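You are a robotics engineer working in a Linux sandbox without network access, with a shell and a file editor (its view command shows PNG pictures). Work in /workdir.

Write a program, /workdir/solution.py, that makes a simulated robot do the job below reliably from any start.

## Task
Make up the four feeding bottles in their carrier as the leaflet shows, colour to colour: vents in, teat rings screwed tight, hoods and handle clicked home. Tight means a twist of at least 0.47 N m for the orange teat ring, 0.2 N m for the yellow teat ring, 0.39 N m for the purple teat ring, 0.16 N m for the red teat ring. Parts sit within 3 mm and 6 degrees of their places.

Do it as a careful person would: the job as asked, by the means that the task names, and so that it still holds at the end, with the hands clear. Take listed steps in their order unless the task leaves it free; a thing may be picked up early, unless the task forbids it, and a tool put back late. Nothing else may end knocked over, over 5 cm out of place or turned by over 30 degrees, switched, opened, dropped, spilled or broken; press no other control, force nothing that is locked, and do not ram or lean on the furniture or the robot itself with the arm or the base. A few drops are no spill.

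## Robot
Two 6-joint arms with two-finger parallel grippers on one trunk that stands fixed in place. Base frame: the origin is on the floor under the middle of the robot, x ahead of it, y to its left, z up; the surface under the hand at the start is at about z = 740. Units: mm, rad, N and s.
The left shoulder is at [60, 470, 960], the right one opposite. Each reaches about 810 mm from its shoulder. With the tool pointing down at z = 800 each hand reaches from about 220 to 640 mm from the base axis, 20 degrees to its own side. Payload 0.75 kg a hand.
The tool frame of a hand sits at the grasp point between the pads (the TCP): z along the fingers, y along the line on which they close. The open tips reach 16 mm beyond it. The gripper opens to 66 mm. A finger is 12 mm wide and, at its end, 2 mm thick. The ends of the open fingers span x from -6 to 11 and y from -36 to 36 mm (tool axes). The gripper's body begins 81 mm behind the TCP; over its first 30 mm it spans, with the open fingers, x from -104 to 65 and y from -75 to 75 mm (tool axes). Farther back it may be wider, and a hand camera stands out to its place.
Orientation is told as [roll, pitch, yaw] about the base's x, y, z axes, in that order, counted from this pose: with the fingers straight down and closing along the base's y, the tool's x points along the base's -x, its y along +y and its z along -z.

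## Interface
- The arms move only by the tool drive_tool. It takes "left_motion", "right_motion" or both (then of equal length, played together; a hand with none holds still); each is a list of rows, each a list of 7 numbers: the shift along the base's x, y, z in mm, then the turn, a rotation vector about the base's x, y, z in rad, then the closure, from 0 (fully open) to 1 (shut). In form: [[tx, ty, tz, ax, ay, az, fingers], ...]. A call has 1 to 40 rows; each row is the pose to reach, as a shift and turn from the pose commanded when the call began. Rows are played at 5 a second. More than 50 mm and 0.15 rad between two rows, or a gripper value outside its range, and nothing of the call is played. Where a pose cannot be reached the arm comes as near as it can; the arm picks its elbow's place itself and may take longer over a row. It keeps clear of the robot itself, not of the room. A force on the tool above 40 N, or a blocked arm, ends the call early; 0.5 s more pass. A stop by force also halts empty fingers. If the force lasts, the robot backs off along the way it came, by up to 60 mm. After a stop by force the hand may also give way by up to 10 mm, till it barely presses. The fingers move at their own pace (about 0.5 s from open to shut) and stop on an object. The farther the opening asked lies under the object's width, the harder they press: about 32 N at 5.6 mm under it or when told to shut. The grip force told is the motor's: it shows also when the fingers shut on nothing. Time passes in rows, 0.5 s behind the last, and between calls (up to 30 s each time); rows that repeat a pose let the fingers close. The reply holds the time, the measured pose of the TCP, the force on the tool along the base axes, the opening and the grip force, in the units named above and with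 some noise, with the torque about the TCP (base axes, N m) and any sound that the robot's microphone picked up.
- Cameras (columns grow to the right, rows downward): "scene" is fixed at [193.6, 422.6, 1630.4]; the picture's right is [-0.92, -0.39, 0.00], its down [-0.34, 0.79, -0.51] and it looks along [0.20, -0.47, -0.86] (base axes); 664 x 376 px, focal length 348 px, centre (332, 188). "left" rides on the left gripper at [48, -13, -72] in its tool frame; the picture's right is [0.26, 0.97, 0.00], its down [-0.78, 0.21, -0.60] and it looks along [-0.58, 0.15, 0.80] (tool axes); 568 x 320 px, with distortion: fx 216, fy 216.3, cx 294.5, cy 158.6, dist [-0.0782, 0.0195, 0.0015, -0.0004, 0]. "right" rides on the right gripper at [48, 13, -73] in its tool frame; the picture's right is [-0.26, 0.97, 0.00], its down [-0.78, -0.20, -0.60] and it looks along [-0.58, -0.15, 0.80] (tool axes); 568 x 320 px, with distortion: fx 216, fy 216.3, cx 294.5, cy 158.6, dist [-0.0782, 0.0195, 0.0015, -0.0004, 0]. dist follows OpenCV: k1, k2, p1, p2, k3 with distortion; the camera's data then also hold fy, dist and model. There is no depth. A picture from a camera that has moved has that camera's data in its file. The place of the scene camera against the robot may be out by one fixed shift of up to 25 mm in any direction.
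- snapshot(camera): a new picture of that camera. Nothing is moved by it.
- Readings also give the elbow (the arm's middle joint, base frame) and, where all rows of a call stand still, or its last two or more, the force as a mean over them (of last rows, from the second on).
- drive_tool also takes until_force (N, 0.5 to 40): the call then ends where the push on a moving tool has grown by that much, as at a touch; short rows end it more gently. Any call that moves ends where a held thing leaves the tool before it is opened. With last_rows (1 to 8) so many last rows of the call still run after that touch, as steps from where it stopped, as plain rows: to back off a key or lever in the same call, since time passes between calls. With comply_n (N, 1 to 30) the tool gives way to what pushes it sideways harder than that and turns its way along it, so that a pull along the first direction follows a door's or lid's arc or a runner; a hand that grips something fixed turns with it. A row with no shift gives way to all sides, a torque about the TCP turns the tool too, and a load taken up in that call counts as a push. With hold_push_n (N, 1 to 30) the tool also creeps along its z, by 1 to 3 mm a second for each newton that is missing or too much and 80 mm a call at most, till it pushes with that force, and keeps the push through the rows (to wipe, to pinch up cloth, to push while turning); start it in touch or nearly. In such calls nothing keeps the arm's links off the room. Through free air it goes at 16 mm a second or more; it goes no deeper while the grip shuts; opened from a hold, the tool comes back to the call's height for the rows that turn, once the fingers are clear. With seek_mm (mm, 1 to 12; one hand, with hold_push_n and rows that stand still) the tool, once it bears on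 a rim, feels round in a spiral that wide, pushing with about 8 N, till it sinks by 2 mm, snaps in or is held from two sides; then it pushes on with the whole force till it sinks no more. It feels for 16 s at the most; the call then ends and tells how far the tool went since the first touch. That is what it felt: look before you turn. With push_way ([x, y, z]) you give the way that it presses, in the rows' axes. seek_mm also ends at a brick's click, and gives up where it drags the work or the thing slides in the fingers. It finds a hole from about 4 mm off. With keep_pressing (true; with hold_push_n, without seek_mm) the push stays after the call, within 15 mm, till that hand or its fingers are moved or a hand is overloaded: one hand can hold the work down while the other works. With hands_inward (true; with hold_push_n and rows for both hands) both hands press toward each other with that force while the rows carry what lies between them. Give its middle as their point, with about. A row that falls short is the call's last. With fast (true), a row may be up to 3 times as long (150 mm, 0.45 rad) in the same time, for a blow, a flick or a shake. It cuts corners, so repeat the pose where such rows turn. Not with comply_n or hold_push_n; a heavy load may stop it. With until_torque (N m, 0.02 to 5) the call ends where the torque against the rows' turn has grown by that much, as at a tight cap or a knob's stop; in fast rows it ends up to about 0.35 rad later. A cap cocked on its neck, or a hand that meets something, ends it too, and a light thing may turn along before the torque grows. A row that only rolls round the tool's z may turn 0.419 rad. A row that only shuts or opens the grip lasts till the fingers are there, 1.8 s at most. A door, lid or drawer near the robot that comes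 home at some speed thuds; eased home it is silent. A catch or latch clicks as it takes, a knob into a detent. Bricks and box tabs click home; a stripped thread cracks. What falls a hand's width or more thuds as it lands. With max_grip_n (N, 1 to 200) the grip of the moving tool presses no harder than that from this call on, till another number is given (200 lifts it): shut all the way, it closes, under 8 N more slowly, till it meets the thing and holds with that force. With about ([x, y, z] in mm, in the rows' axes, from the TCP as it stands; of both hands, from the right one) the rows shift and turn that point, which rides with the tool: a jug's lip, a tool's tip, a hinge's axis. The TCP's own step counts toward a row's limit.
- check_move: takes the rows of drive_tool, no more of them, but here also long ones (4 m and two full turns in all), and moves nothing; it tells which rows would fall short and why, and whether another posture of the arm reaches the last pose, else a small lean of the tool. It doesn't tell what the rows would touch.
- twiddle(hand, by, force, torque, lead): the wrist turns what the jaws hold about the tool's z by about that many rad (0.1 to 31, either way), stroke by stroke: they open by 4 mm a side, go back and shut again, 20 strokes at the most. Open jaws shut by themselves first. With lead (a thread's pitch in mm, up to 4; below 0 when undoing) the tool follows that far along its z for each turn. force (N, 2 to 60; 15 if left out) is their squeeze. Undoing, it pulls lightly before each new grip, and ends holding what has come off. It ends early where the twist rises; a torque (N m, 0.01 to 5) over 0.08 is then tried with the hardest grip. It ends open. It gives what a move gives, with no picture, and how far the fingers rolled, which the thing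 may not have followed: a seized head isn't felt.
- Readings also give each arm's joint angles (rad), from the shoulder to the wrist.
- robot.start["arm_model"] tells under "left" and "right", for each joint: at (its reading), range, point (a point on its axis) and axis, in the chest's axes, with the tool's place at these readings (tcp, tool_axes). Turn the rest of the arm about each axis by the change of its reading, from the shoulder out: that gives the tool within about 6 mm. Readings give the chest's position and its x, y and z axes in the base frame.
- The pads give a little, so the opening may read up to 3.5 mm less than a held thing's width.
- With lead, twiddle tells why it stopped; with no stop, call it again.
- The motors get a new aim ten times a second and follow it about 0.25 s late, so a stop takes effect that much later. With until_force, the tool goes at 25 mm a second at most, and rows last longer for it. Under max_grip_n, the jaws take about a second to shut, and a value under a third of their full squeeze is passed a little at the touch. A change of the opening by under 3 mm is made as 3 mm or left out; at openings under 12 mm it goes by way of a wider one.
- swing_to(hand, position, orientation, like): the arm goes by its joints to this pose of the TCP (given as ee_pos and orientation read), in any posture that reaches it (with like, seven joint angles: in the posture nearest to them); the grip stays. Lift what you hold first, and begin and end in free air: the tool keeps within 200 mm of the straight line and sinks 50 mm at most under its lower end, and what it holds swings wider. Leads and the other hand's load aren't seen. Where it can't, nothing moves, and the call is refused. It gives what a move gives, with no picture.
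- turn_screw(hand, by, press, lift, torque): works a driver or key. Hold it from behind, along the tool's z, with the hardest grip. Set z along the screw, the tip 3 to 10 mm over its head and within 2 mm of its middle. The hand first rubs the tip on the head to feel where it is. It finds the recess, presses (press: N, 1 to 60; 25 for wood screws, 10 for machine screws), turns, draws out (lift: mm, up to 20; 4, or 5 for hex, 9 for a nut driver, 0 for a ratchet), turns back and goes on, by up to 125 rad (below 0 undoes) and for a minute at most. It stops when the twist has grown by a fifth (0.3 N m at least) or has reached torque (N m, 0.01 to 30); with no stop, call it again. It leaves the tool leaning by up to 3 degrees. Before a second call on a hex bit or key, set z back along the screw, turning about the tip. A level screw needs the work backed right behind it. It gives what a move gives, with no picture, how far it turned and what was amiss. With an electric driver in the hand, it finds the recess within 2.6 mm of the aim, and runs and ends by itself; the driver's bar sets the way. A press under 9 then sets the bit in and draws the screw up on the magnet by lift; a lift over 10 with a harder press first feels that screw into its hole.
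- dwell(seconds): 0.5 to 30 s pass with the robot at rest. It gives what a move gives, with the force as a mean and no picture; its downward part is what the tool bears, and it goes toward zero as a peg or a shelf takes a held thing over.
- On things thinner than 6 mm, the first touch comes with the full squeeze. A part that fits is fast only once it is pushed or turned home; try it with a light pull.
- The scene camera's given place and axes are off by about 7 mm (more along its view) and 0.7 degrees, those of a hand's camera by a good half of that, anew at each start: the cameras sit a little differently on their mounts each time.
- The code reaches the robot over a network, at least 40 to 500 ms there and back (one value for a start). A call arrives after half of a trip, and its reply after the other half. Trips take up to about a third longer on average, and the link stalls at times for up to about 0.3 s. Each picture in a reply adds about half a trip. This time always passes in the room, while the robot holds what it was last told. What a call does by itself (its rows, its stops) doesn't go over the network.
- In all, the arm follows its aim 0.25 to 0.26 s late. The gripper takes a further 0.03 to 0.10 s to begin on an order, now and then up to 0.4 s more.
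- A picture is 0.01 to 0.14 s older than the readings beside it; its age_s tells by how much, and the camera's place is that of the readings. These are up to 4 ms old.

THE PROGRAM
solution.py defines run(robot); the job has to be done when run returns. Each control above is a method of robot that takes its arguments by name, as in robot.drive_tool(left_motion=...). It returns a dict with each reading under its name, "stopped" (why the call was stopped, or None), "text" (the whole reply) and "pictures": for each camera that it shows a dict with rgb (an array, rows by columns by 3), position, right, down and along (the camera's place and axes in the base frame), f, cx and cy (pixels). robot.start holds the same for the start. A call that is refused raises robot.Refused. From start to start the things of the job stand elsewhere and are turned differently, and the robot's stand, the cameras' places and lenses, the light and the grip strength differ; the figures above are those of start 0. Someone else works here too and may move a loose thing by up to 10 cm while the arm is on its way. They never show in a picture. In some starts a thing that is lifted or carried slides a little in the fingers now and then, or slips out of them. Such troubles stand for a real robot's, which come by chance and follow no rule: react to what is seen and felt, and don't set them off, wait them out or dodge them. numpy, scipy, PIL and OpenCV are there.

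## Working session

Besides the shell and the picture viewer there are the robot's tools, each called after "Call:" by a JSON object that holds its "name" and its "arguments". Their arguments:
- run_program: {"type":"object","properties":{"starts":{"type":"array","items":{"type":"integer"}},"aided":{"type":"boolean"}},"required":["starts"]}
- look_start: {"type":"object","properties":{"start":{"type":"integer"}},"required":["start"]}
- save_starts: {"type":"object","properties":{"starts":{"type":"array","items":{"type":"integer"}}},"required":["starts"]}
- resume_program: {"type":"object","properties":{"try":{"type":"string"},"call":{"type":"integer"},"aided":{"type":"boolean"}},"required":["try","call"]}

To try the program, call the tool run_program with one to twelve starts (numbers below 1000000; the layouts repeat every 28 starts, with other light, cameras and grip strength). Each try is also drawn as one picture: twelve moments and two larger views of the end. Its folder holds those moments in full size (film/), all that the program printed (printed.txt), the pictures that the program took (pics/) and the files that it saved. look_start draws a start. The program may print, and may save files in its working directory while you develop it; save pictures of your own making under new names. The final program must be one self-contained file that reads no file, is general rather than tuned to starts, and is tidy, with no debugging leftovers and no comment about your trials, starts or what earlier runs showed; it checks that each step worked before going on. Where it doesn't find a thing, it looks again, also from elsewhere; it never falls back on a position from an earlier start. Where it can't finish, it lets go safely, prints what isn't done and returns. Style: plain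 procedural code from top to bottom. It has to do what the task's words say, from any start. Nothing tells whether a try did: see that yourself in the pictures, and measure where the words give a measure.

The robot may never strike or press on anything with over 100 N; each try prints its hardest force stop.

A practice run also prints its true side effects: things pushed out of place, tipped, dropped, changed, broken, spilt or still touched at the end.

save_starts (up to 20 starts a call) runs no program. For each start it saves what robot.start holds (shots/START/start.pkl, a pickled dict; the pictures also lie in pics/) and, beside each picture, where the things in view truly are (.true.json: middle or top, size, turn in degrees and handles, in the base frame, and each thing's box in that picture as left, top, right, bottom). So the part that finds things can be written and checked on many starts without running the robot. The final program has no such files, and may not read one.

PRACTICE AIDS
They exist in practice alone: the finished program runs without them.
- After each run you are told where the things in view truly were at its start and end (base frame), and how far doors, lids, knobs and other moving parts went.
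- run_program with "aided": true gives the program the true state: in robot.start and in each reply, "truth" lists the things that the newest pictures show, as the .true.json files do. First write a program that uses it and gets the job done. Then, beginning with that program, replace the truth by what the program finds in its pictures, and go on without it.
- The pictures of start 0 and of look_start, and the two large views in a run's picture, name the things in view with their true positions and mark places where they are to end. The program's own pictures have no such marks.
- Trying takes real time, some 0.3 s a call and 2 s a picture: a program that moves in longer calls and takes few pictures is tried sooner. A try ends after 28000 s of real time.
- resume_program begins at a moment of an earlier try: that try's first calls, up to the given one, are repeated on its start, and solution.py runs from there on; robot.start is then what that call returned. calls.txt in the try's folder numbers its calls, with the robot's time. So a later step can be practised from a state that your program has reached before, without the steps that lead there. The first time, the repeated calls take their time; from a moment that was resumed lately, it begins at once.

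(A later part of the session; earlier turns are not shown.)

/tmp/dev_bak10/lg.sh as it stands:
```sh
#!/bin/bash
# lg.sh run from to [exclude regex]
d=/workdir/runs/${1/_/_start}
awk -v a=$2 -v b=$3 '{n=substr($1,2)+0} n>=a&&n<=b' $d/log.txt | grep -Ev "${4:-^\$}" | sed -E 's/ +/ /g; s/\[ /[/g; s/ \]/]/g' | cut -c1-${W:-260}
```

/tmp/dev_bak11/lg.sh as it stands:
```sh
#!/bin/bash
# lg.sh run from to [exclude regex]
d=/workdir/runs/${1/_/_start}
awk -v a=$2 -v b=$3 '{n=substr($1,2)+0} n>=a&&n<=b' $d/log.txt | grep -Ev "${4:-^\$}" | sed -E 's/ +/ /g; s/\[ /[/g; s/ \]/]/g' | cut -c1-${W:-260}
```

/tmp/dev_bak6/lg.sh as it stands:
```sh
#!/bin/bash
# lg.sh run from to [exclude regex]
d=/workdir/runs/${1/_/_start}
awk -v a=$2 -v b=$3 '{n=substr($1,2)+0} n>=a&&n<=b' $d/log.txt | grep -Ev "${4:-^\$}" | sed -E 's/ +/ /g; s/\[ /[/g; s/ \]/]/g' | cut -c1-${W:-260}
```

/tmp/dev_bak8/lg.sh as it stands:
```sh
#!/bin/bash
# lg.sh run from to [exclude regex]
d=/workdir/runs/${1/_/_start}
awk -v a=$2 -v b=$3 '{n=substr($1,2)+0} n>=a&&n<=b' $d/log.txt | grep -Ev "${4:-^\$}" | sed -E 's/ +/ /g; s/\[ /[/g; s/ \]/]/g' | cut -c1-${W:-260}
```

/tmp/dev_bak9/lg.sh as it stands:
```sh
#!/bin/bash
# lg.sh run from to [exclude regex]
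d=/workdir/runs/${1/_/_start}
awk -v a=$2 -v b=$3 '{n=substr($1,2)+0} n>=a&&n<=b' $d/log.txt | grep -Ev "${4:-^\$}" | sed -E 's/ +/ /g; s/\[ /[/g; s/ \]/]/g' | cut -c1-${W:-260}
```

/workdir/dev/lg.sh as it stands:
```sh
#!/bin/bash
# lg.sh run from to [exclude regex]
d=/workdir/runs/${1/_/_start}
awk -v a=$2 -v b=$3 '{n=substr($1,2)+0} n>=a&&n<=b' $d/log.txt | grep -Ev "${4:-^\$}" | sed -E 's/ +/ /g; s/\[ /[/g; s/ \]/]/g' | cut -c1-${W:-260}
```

```bash
cd /workdir/dev; W=190 ./lg.sh 043_137 795 854 'settle|put_down (left|right)$' | head -60
```

```text
[795 1366] !! drive heard: snap
[795 1366] lean -28 [-1.5 -3.1 -5.2] [-4.5 -5.3 23.9] True
[798 1371] confirm orange hood [0. 0. 14.] right
[799 1371] look r 0.2s ok6 
[800 1371] look l 0.2s ok12 
[800 1371] seen at [0.4 -0.7 -0.9] [-0.9 0.]
[800 1371] click_hood purple hood
[800 1371] grip h14 tilt 20 flip 1
[800 1371] pick right purple hood 4 51
[802 1377] look r 0.1s ok2 
[806 1382] look r 0.1s ok2 
[810 1389] shut r 45.4 8.5
[812 1390] look r 0.2s ok2 pH*7(1,0,0|2)
[812 1390] place right purple ring [0. 0. 14.] True
[815 1399] look r 0.2s ok7 pH*7(-1,-1,-2|0) oH0
[816 1399] look l 0.5s ok13 pH*6(-1,-1,-1|-1)
[819 1405] !! drive the left upper arm leant on something, up to 4 N
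[820 1405] look r 0.2s ok7 pH*7(-2,0,-2|-2) pR0 oH0
[821 1405] look l 0.3s ok12 pH*6(-2,0,-1|-3)
[822 1408] !! drive the left upper arm leant on something, up to 6 N
[823 1411] !! drive the left upper arm leant on something, up to 6 N
[823 1411] lower 34 [4.4 -0.8 -2.6] [0.3 -0.7 1.5] False
[824 1413] !! drive the left upper arm leant on something, up to 6 N
[825 1413] look r 0.2s ok7 pH*6(-1,-1,0|-3) oH0
[826 1413] look l 0.2s ok11 pH*7(-1,-1,0|-3)
[827 1416] !! drive the left upper arm leant on something, up to 6 N
[828 1416] look r 0.2s ok6 pH*7(0,-1,0|-3) oH0
[829 1416] look l 0.2s ok11 pH*7(0,-1,-1|-3)
[830 1418] !! drive the left upper arm leant on something, up to 5 N
[831 1418] look r 0.2s ok7 pH*7(-1,-1,0|-3) oH0
[832 1418] look l 0.2s ok11 pH*7(-1,-1,0|-3)
[833 1421] !! drive the left upper arm leant on something, up to 6 N
[834 1423] !! drive the left upper arm leant on something, up to 6 N
[834 1423] lower 34 [2.4 1.8 5.4] [4.9 8.8 0.] False
[835 1425] !! drive the left upper arm leant on something, up to 6 N
[836 1425] look r 0.2s ok7 pH*7(0,-1,1|-2) oH2
[837 1425] look l 0.2s ok11 pH*7(0,-1,0|-2)
[838 1428] !! drive the left upper arm leant on something, up to 6 N
[839 1428] look r 0.2s ok7 pH*7(0,-1,0|-2) oH0
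[840 1428] look l 0.3s ok11 pH*7(0,-1,0|-2)
[841 1431] !! drive the left upper arm leant on something, up to 5 N
[842 1432] !! drive the left upper arm leant on something, up to 6 N
[842 1432] lower 34 [1.5 1.1 3.7] [5. 9.7 0.3] False
[843 1434] !! drive the left upper arm leant on something, up to 6 N
[843 1434] place FAILED
[843 1434] place right purple ring [0. 0. 14.] True
[844 1436] !! drive the left upper arm leant on something, up to 7 N
[844 1436] travel FAILED right [1.1 0.7 0.9 -0.1 1.2 -2.6]
[844 1436] approach FAILED right [1.1 0.7 0.9 -0.1 1.2 -2.6] arr
[844 1436] place FAILED
[845 1436] look r 0.3s ok6 pH*8(0,-1,1|-2) oH4
[845 1436] place right None [345.8 -204.6 744.]
[846 1443] !! drive the left upper arm leant on something, up to 10 N
[846 1443] travel FAILED right [0.9 0.6 1.8 -0.3 1. -0.8]
[846 1443] approach FAILED right [0.9 0.6 1.8 -0.3 1. -0.8] arr
[846 1443] place FAILED
[846 1443] place right None [345.5 -270.6 744.]
[847 1445] !! drive the left upper arm leant on something, up to 10 N
[847 1445] travel FAILED right [0.7 0.5 1.9 -0.2 1. -0.6]
[847 1445] approach FAILED right [0.7 0.5 1.9 -0.2 1. -0.6] arr
```

```bash
cd /workdir/dev; W=150 ./lg.sh 043_105 570 700 'settle|put_down (left|right)$|look|land_ring|hold_out' | head -64; echo; grep -n "red hood" ../runs/043_start105/log.txt | cut -c1-100 | head; grep -o "^\[[0-9]* \| rH[^ ]*" ../runs/043_start105/log.txt | tr -d '\n' | sed 's/\[[0-9]* \[/[/g; s/\[[0-9]* \[/[/g;s/\[[0-9]* \[/[/g;s/\[[0-9]* \[/[/g;s/\[[0-9]* \[/[/g;s/\[[0-9]* \[/[/g;s/\[[0-9]* \[/[/g;s/\[[0-9]* \[/[/g;s/\[[0-9]* \[/[/g;s/\[[0-9]* \[/[/g' | cut -c1-700
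```

```text
[573 880] shut l 49.5 33.0
[575 882] grip h7 tilt 0 flip 0
[575 882] pick right red ring 0 11
[585 895] shut r 40.8 32.2
[587 896] rest right
[590 913] start_thread red bottle red ring
[596 923] ASTRAY red ring [-8.1 -1.6 24.2] [-1. -0.2 -57.]
[597 927] start_thread FAILED
[597 927] ASTRAY red ring [-8.1 -1.6 24.2] [-1. -0.2 -57.]
[598 927] place right None [418.8 -132.8 744.]
[598 927] rest left
[600 933] !! swing
[606 944] lower 4 [-0.1 0.5 -0.6] [-1.1 -1.2 2.2] True
[607 945] lower -0 [0.3 -1.3 -0.9] [-0.7 -0.2 1.7] True
[611 949] grip h7 tilt 0 flip 0
[611 949] pick right red ring 0 13
[621 960] shut r 41.5 32.2
[623 962] rest right
[626 972] !! swing
[627 974] start_thread red bottle red ring
[633 984] ASTRAY red ring [-7.6 -0.9 22.1] [1.1 -1.1 -57.]
[634 986] start_thread FAILED
[634 986] ASTRAY red ring [-7.6 -0.9 22.1] [1.1 -1.1 -57.]
[635 986] place right None [418.8 -132.8 744.]
[635 986] rest left
[637 992] !! swing
[643 1004] lower 4 [-0.3 -0.7 -1.1] [0.6 0.9 2.7] True
[644 1005] lower -0 [1.7 2.6 1.1] [-5.5 -3.8 1.2] True
[648 1009] grip h7 tilt 0 flip 0
[648 1009] pick right red ring 0 11
[659 1022] shut r 40.8 32.7
[661 1023] rest right
[664 1034] !! swing
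[665 1037] start_thread red bottle red ring
[671 1046] ASTRAY red ring [0.4 1.9 11.1] [-0.8 -0.5 -57.]
[672 1049] start_thread FAILED
[672 1049] ASTRAY red ring [0.4 1.9 11.1] [-0.8 -0.5 -57.]
[673 1049] put_down FAILED
[674 1061] start_thread red bottle red ring
[675 1063] !! drive right hand out of reach, approached as far as the arm can: row 7 (row 7: joint 5 at its end (1 is at the shoulder); short by 14.0 
[676 1064] !! drive right hand out of reach, approached as far as the arm can: row 1 (row 1: joint 5 at its end (1 is at the shoulder); short by 14.0 
[676 1064] travel FAILED right [1. 0.9 0.6 0.3 2.3 -2.7]
[676 1064] start_thread FAILED
[676 1064] screw_ring FAILED
[677 1064] place right None [339.6 -111.7 744.]
[679 1074] !! swing
[684 1081] lower 4 [2.9 3. 7.4] [-1.4 -2.1 8.4] False
[688 1085] lower 4 [3.8 5. 7.] [-2.7 -4. 9.4] False
[693 1090] lower 4 [4.8 5.5 9.7] [-3. -1.5 11.] False
[694 1091] place FAILED
[694 1091] put_down FAILED
[695 1091] place right None [322.6 -175.5 744.]
[700 1099] lower 4 [4.3 3.5 5.3] [-2.1 -2.7 9.3] False

688:[884 1384] click_hood red hood
689:[884 1384]  press red hood 48
694:[884 1384] click_hood red hood
695:[884 1384]  press red hood 48
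700:[884 1384] click_hood red hood
701:[884 1384]  press red hood 48
706:[884 1384] click_hood red hood
707:[884 1384]  press red hood 48
712:[884 1384] click_hood red hood
713:[884 1384]  press red hood 48
[6  rH3[18  rH!0[20  rH!0[22  rH!0[24  rH!0[36  rH4[50  rH0(-110,-112,-1|0)[54  rH0(-110,-112,-1|0)[60  rH0(-110,-112,-1|0)[69  rH0(-110,-112,-1|0)[117  rH0(-111,-113,-1|0)[121  rH0(-111,-113,-1|0)[122  rH0(-111,-113,-1|0)[131  rH0(-111,-113,-1|0)[132  rH0(-110,-113,-1|0)[134  rH0(-110,-113,-1|0)[138  rH0(-110,-113,-1|0)[145  rH0(-110,-113,-1|0)[172  rH!0[175  rH!0[176  rH!0[180  rH!0[181  rH!0[201  rH0(0,6,2|4)[218  rH7(0,2,2|3)[592  rH7(-10,-3,-5|-1)[593  rH0(-10,-4,-5|-1)[595  rH0(-9,-2,-6|0)[611  rH4[613  rH4[629  rH8(-7,-2,-3|0)[630  rH3(-2,2,2|1)[632  rH0(-1,2,1|0)[667  rH9(-7,0,-2|0)[668  rH1(0,-2,6|2)[670  rH3(1,0,6|0)[671  rH0(1,0,6|0)[673  rH5(-7,-1,-1|48)[677  rH9(-4,-1,1|-19)[681
```

```bash
cd /workdir/dev; wc -l p*.py; cat p1_base.py p2_things.py
```

```text
   210 p1_base.py
   197 p2_things.py
   403 p3_vision.py
   224 p4_find.py
   252 p5_plan.py
   208 p6_motion.py
   110 p7_survey.py
   395 p8_carry.py
   251 p9_ring.py
   114 p9_z.py
  2364 total
"""Make up four feeding bottles in their carrier: bottles, vents, teat rings, hoods, handle.

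The hand cameras fit the known shapes of the parts; one filter holds the poses of all parts together with the
errors of both arms. Lengths are in mm; in six-vectors (shift, turn) the turn is in hundredths of a radian.
"""
import os
os.environ["OPENBLAS_NUM_THREADS"] = "1"
from itertools import product
import cv2
import numpy as np
from scipy.ndimage import map_coordinates
from scipy.sparse.csgraph import dijkstra
from scipy.spatial.transform import Rotation

HANDS = ('left', 'right')
OTHER = {'left': 'right', 'right': 'left'}
JOINTS = [0, 1, 3, 4, 5, 6]
CRAD = 0.01
TABLE, TRAY = 740.0, 744.0
OPEN = 66.0
UP = np.array([0.0, 0.0, 1.0])
DOWN_TOOL = np.diag([-1.0, 1.0, -1.0])

S = {}


# ---------------------------------------------------------------- poses

def rot(v):
    return cv2.Rodrigues(np.array(v, float))[0]


def rotvec(R):
    return Rotation.from_matrix(R).as_rotvec()


def plane_turn(a, i, j):
    R = np.zeros(np.shape(a) + (3, 3))
    R[..., i, i] = R[..., j, j] = np.cos(a)
    R[..., j, i] = np.sin(a)
    R[..., i, j] = -R[..., j, i]
    R[..., 3 - i - j, 3 - i - j] = 1
    return R


def rot_y(a):
    return plane_turn(a, 2, 0)


def rot_z(a):
    return plane_turn(a, 0, 1)


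def frame(p=(0, 0, 0), R=np.eye(3)):
    T = np.zeros(np.broadcast_shapes(np.shape(p)[:-1], R.shape[:-2]) + (4, 4))
    T[..., :3, :3], T[..., :3, 3], T[..., 3, 3] = R, p, 1
    return T


def inverse(T):
    return frame(-T[:3, 3] @ T[:3, :3], T[:3, :3].T)


def apply(T, X):
    return np.asarray(X, float) @ T[:3, :3].T + T[:3, 3]


def nudged(T, d):
    return frame(T[:3, 3] + d[:3], rot(d[3:] * CRAD) @ T[:3, :3])


def shifted(T, d):
    return frame(T[..., :3, 3] + d, T[..., :3, :3])


def twist(A, B):
    """The shift and turn that lead from pose A to pose B."""
    return np.r_[B[:3, 3] - A[:3, 3], rotvec(B[:3, :3] @ A[:3, :3].T) / CRAD]


def lever(r):
    """Carries a twist over to a point that lies r away."""
    M = np.eye(6)
    M[:3, 3:] = CRAD * np.array([[0, r[2], -r[1]], [-r[2], 0, r[0]], [r[1], -r[0], 0]])
    return M


def norm(v):
    return float(np.linalg.norm(v))


def unit(v):
    return np.asarray(v, float) / (norm(v) + 1e-12)


def heading(a):
    return np.array([np.cos(a), np.sin(a), 0.0])


def wrap(a):
    return (a + np.pi) % (2 * np.pi) - np.pi


def angle(a, b):
    return float(np.arccos(np.clip(unit(a) @ unit(b), -1, 1)))


def swing(a, b):
    """The smallest rotation that turns direction a into b."""
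    axis = np.cross(a, b)
    return rot(unit(axis if norm(axis) > 1e-9 else np.cross(a, [0.6, 0.8, 0])) * angle(a, b))


def ramp(x, a, b):
    return np.clip((x - a) / (b - a), 0, 1)


# ---------------------------------------------------------------- arms

# Errors of an arm: joint zeros, its foot, the camera's mount, and what is left over near the present posture.
ARM_SIGMA = np.array([2, 2, 3, 6, 4, 6, 5, 5, 5, 1, 1, 0.5, 3.5, 3, 4.5, 0.4, 0.4, 0.4, 0.6, 0.6, 0.6, 0.25, 0.25, 0.25])
ARM_STATE = {'left': slice(0, 24), 'right': slice(24, 48)}


def read_pose(reply, hand):
    return frame(reply[hand + '_ee_pos'], Rotation.from_euler('xyz', reply[hand + '_orientation']).as_matrix() @ DOWN_TOOL)


def picture_pose(picture):
    u, _, vt = np.linalg.svd(np.array([picture['right'], picture['down'], picture['along']], float).T)
    return frame(picture['position'], u @ vt)


def make_arm(start, hand):
    model = start['arm_model'][hand]
    point, at = np.array(model['point']), model['at']
    upper = point[3] - point[1]
    return dict(shoulder=point[1] + start['chest position'], sign=np.sign(model['axis'][0][2]),
                upper=norm(upper), fore=norm(point[5] - point[3]), tool=norm(model['tcp'] - point[5]),
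                bend=angle(upper, UP) * np.sign(np.cross(UP, upper) @ model['axis'][1]) - at[1],
                limits=np.array(model['range'])[JOINTS], error=np.zeros(24), looked=None, closure=0.0, lag=np.zeros(6),
                mounted=0, casts=[], gain=1.0)


def links(hand, q):
    """The elbow, the wrist and the tool's axes at joint angles q."""
    arm = S[hand]
    q = np.moveaxis(q, -1, 0)
    turn = rot_z(arm['sign'] * q[0])
    forearm = turn @ rot_y(q[1] + q[2])
    elbow = arm['shoulder'] + arm['upper'] * (turn @ rot_y(q[1] + arm['bend']))[..., 2]
    R = forearm @ rot_z(arm['sign'] * q[3]) @ rot_y(q[4]) @ rot_z(arm['sign'] * q[5])
    return elbow, elbow + arm['fore'] * forearm[..., 2], R


def forward(hand, q):
    """The tool's pose that the robot reads at joint angles q."""
    _, wrist, R = links(hand, q)
    return frame(wrist + S[hand]['tool'] * R[..., 2], R)


def backward(hand, T, side):
    """The joint angles for a pose as it is read, the wrist bent to the side that this sign tells; stretched if too far."""
    arm = S[hand]
    x, y, z = np.moveaxis(T[..., :3, 3] - arm['tool'] * T[..., :3, 2] - arm['shoulder'], -1, 0)
    u, f = arm['upper'], arm['fore']
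    azimuth = np.arctan2(y, x)
    elbow = np.arccos(np.clip((x * x + y * y + z * z - u * u - f * f) / (2 * u * f), -1, 1))
    a = np.arctan2(np.hypot(x, y), z) - np.arctan2(f * np.sin(elbow), u + f * np.cos(elbow))
    M = rot_y(-a - elbow) @ rot_z(-azimuth) @ T[..., :3, :3]
    side = np.copysign(1, side)
    return np.stack([arm['sign'] * azimuth, a - arm['bend'], elbow + arm['bend'],
                     arm['sign'] * np.arctan2(side * M[..., 1, 2], side * M[..., 0, 2]),
                     side * np.arccos(np.clip(M[..., 2, 2], -1, 1)),
                     arm['sign'] * np.arctan2(side * M[..., 2, 1], -side * M[..., 2, 0])], -1)


def foot_error(hand, error):
    shoulder = frame(S[hand]['shoulder'])
    return nudged(shoulder, error[6:12]) @ inverse(shoulder)


def true_tool(hand, q, error=None):
    error = S[hand]['error'] if error is None else error
    return foot_error(hand, error) @ forward(hand, q + error[:6] * CRAD) @ nudged(np.eye(4), error[18:])


def true_camera(hand, q, error=None):
    error = S[hand]['error'] if error is None else error
    return true_tool(hand, q, error) @ nudged(S[hand]['mount'], error[12:18])


def joints_for(hand, T, side):
    """The joint readings at which the tool truly has pose T."""
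    error = S[hand]['error']
    plain = inverse(foot_error(hand, error)) @ T @ inverse(nudged(np.eye(4), error[18:]))
    return backward(hand, plain, side) - error[:6] * CRAD


def tool(hand):
    return true_tool(hand, S[hand]['q'])


def take_readings(reply):
    S['reply'] = reply
    for hand in HANDS:
        S[hand]['q'] = backward(hand, read_pose(reply, hand), reply[hand + '_joint angles'][JOINTS[4]])
        S[hand]['opening'] = reply[hand + '_opening']
    return reply


# ---------------------------------------------------------------- the things

COLOURS = ('red', 'orange', 'yellow', 'purple')
SHADES = COLOURS + ('blue', 'white', 'green', 'clear')
SOCKETS = {'yellow': (45, 45), 'orange': (-45, 45), 'purple': (-45, -45), 'red': (45, -45)}
ROW = (-99, -33, 33, 99)
ROWS = {'bottle': 50.5, 'ring': -62.0, 'hood': 22.0}
VENT_SEAT = frame((0, 0, 41.5))
RING_SEAT = frame((0, 0, 99))
HOOD_SEAT = frame((0, 0, 14))
HANDLE_SEAT = frame((0, 0, 11), rot_z(np.pi / 2))
PEGS = {'left': [(-55, y) for y in ROW], 'right': [(82, 0)]}


def socket_seat(colour):
    return frame((*SOCKETS[colour], 6))


def piece(profile, shades, sharp=None, place=None):
    """A body of revolution: (radius, height) corners, a shade for each side, and the corners that give clean edges."""
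    profile = np.array(profile, float)
    shades = [shades] * (len(profile) - 1) if isinstance(shades, str) else shades
    return dict(profile=profile, shades=np.array([SHADES.index(s) for s in shades]),
                sharp=range(len(profile)) if sharp is None else sharp, place=np.eye(4) if place is None else place)


def shape(kind, colour):
    if kind == 'socket':
        return [piece([(29.5, 5), (29.7, 30), (31.4, 36), (27.3, 36), (25.8, 30), (25.6, 5)], colour, [2, 3])]
    if kind == 'carrier':
        sockets = [dict(shape('socket', c)[0], place=frame((*xy, 0))) for c, xy in SOCKETS.items()]
        return sockets + [piece([(10, 4), (10, 36), (5.5, 36), (5.5, 10)], 'white', [])]
    if kind == 'bottle':
        return [piece([(0, 0), (25, 0), (25, 60.5), (24.6, 82.2), (18, 97), (18, 112), (0, 112)],
                      ['clear', 'clear', colour, 'clear', 'clear', 'clear'], [2, 3])]
    if kind == 'vent':
        return [piece([(0, 0), (4.6, 0), (4.65, 58.5), (13.45, 63.6), (13.5, 70.6), (17.45, 70.6), (17.7, 74.5), (0, 74.5)], 'blue')]
    if kind == 'ring':
        return [piece([(0, 0), (24.15, 0), (23.8, 12.2), (20.8, 12.4), (20.6, 18.4), (19.9, 19.2), (15, 21.5)], colour, [1, 2, 4, 5]),
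                piece([(16, 20), (15, 32), (7, 41), (7, 54), (0, 57)], 'clear', [])]
    if kind == 'hood':
        return [piece([(0, 0), (22.95, 0), (22.8, 20), (22.4, 25.6), (19.6, 38.4), (17.7, 42.7), (14.2, 46), (7.8, 47.7), (0, 48.1)], colour)]
    if kind == 'tray':
        return [piece([(8.5, 0), (8.5, 36), (0, 36)], 'green', [], frame((*xy, 0))) for xy in PEGS[colour]]
    rod = [(0, -37), (3.6, -35.9), (5.7, -31.8), (5.7, 31.8), (3.6, 35.9), (0, 37)]
    bar = [piece(rod, 'blue', place=frame((x, 0, 187 + z), swing(UP, (0, 1, 0)))) for x, z in product((-2.3, 2.3), repeat=2)]
    return bar + [piece([(0, 0), (5, 0), (5, 25), (10, 25), (10, 33), (7.2, 40), (7.2, 180)], 'white', [5, 6])]


def cylinder(r, a, b):
    """A row of: middle, axis, radius, half length, rounding."""
    a, b = (np.array(p if np.ndim(p) else (0, 0, p), float) for p in (a, b))
    return np.r_[(a + b) / 2, unit(b - a), r, norm(b - a) / 2, 0]


def bulk(kind, colour):
    """The room that a thing takes up."""
    if kind == 'carrier':
        parts = [(31.5, (*xy, 0), (*xy, 36)) for xy in SOCKETS.values()] + [(10, 0, 36), (105, 0, 5)]
    elif kind == 'tray':
        corners = [(108, 138, 6), (-108, 138, 6), (-108, -138, 6), (108, -138, 6)]
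        parts = [(9, (*xy, 0), (*xy, 36)) for xy in PEGS[colour]] + [(4, corners[k - 1], corners[k]) for k in range(4)]
    else:
        parts = {'bottle': [(25, 0, 85), (22.5, 85, 92), (19.5, 92, 112)], 'vent': [(5, 0, 60), (14, 60, 71), (18, 71, 74.5)],
                 'ring': [(23.8, 0, 14), (21, 14, 22), (16, 22, 36), (8, 36, 57)], 'hood': [(23, 0, 30), (21, 30, 42), (16, 42, 48)],
                 'handle': [(7.5, 0, 181), (10, 25, 36), (8.5, (0, -36, 187), (0, 36, 187))]}[kind]
    return np.array([cylinder(*part) for part in parts])


def standing(xy, yaw=0.0):
    """How unsure the pose of a thing that stands on something is."""
    return np.array([xy, xy, 0.3, 0.3, 0.3, yaw])


def add_thing(kind, colour, pose, sigma):
    n = len(S['P'])
    free = [k for k in range(48, n + 1, 6) if all(t['state'].start != k for t in S['things'])][0]
    S['P'] = np.pad(S['P'], (0, 6 * (free == n)))
    thing = dict(kind=kind, colour=colour, state=slice(free, free + 6), pieces=shape(kind, colour), bulk=bulk(kind, colour),
                 name=colour + ' ' + kind if colour else kind, support=0.0, points=0, shown=False, lost=False, home=False,
                 misses=0, turned=0.0, resisted=False)
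    S['things'].append(thing)
    put(thing, None, pose, sigma)
    return thing


def drop_thing(thing):
    S['things'] = [t for t in S['things'] if t is not thing]


def things(kind, colour=None):
    return [t for t in S['things'] if t['kind'] == kind and colour in (None, t['colour'])]


def the(kind, colour=None):
    return next(iter(things(kind, colour)), None)


def among(thing, some):
    return any(thing is t for t in some)


def riders(on):
    return [t for t in S['things'] if t['on'] is on or (on in HANDS and t['on'] == on)]


def family(thing):
    return [thing] + [t for rider in riders(thing) for t in family(rider)]


def part_on(thing, kind):
    return next((t for t in riders(thing) if t['kind'] == kind), None)


def vented(bottle):
    vent = part_on(bottle, 'vent')
    return vent is not None and (vent['home'] or part_on(bottle, 'ring') is not None)


def root_of(thing):
    return root_of(thing['on']) if isinstance(thing['on'], dict) else thing


def held_by(hand):
    return next(iter(riders(hand)), None)


def base_pose(on):
    return np.eye(4) if on is None else tool(on) if on in HANDS else where(on)


def where(thing):
    return base_pose(thing['on']) @ thing['pose']


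def floor_under(X):
    """The height of the table or the tray under points."""
    on_tray = [(np.abs(apply(inverse(where(tray)), X)[..., :2]) < (112, 142)).all(-1) for tray in things('tray')]
    return np.where(np.any(on_tray, 0), TRAY, TABLE) if on_tray else TRAY


def put(thing, on, pose, sigma):
    """From now on the thing is at this pose and rides on a hand, on another thing or on nothing."""
    thing['on'], thing['pose'] = on, inverse(base_pose(on)) @ pose
    S['P'][thing['state'], :] = 0
    S['P'][:, thing['state']] = 0
    loosen(thing, sigma)


def loosen(thing, sigma):
    """Adds doubt about a thing's pose; sigma is told along the axes of what it rides on, and a held thing turns about the grip."""
    M = lever(thing['pose'][:3, 3] * (thing['on'] in HANDS))
    S['P'][thing['state'], thing['state']] += M @ np.diag(np.square(sigma)) @ M.T


def lose(thing):
    """A thing that has fallen is kept out of sight, far under its last place, till it is found again."""
    for part in riders(thing) if part_on(thing, 'ring') is None else ():
        lose(part)
    put(thing, None, frame((*where(thing)[:2, 3], 0)), standing(30))
    thing.update(lost=True, home=False, turned=0.0, resisted=False)


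def arm_jacobian(pose_of, hand, q):
    error = S[hand]['error']
    T = pose_of(hand, q, error)
    J = np.zeros((6, len(S['P'])))
    for k, step in enumerate(np.eye(24) * 1e-3):
        D = pose_of(hand, q, error + step)
        W = D[:3, :3] @ T[:3, :3].T
        J[:, ARM_STATE[hand].start + k] = np.r_[D[:3, 3] - T[:3, 3], np.array([W[2, 1], W[0, 2], W[1, 0]]) / CRAD] / 1e-3
    return J


def thing_jacobian(thing):
    on = thing['on']
    base = base_pose(on)
    if on is None:
        J = np.zeros((6, len(S['P'])))
    else:
        J = arm_jacobian(true_tool, on, S[on]['q']) if on in HANDS else thing_jacobian(on)
        J = lever(base[:3, :3] @ thing['pose'][:3, 3]) @ J
    J[:, thing['state']] = np.kron(np.eye(2), base[:3, :3])
    return J


def save_state():
    return {h: S[h]['error'].copy() for h in HANDS}, [t['pose'] for t in S['things']]


def set_state(saved, change):
    for hand in HANDS:
        S[hand]['error'] = saved[0][hand] + change[ARM_STATE[hand]]
    for thing, pose in zip(S['things'], saved[1]):
        thing['pose'] = nudged(pose, change[thing['state']])
```

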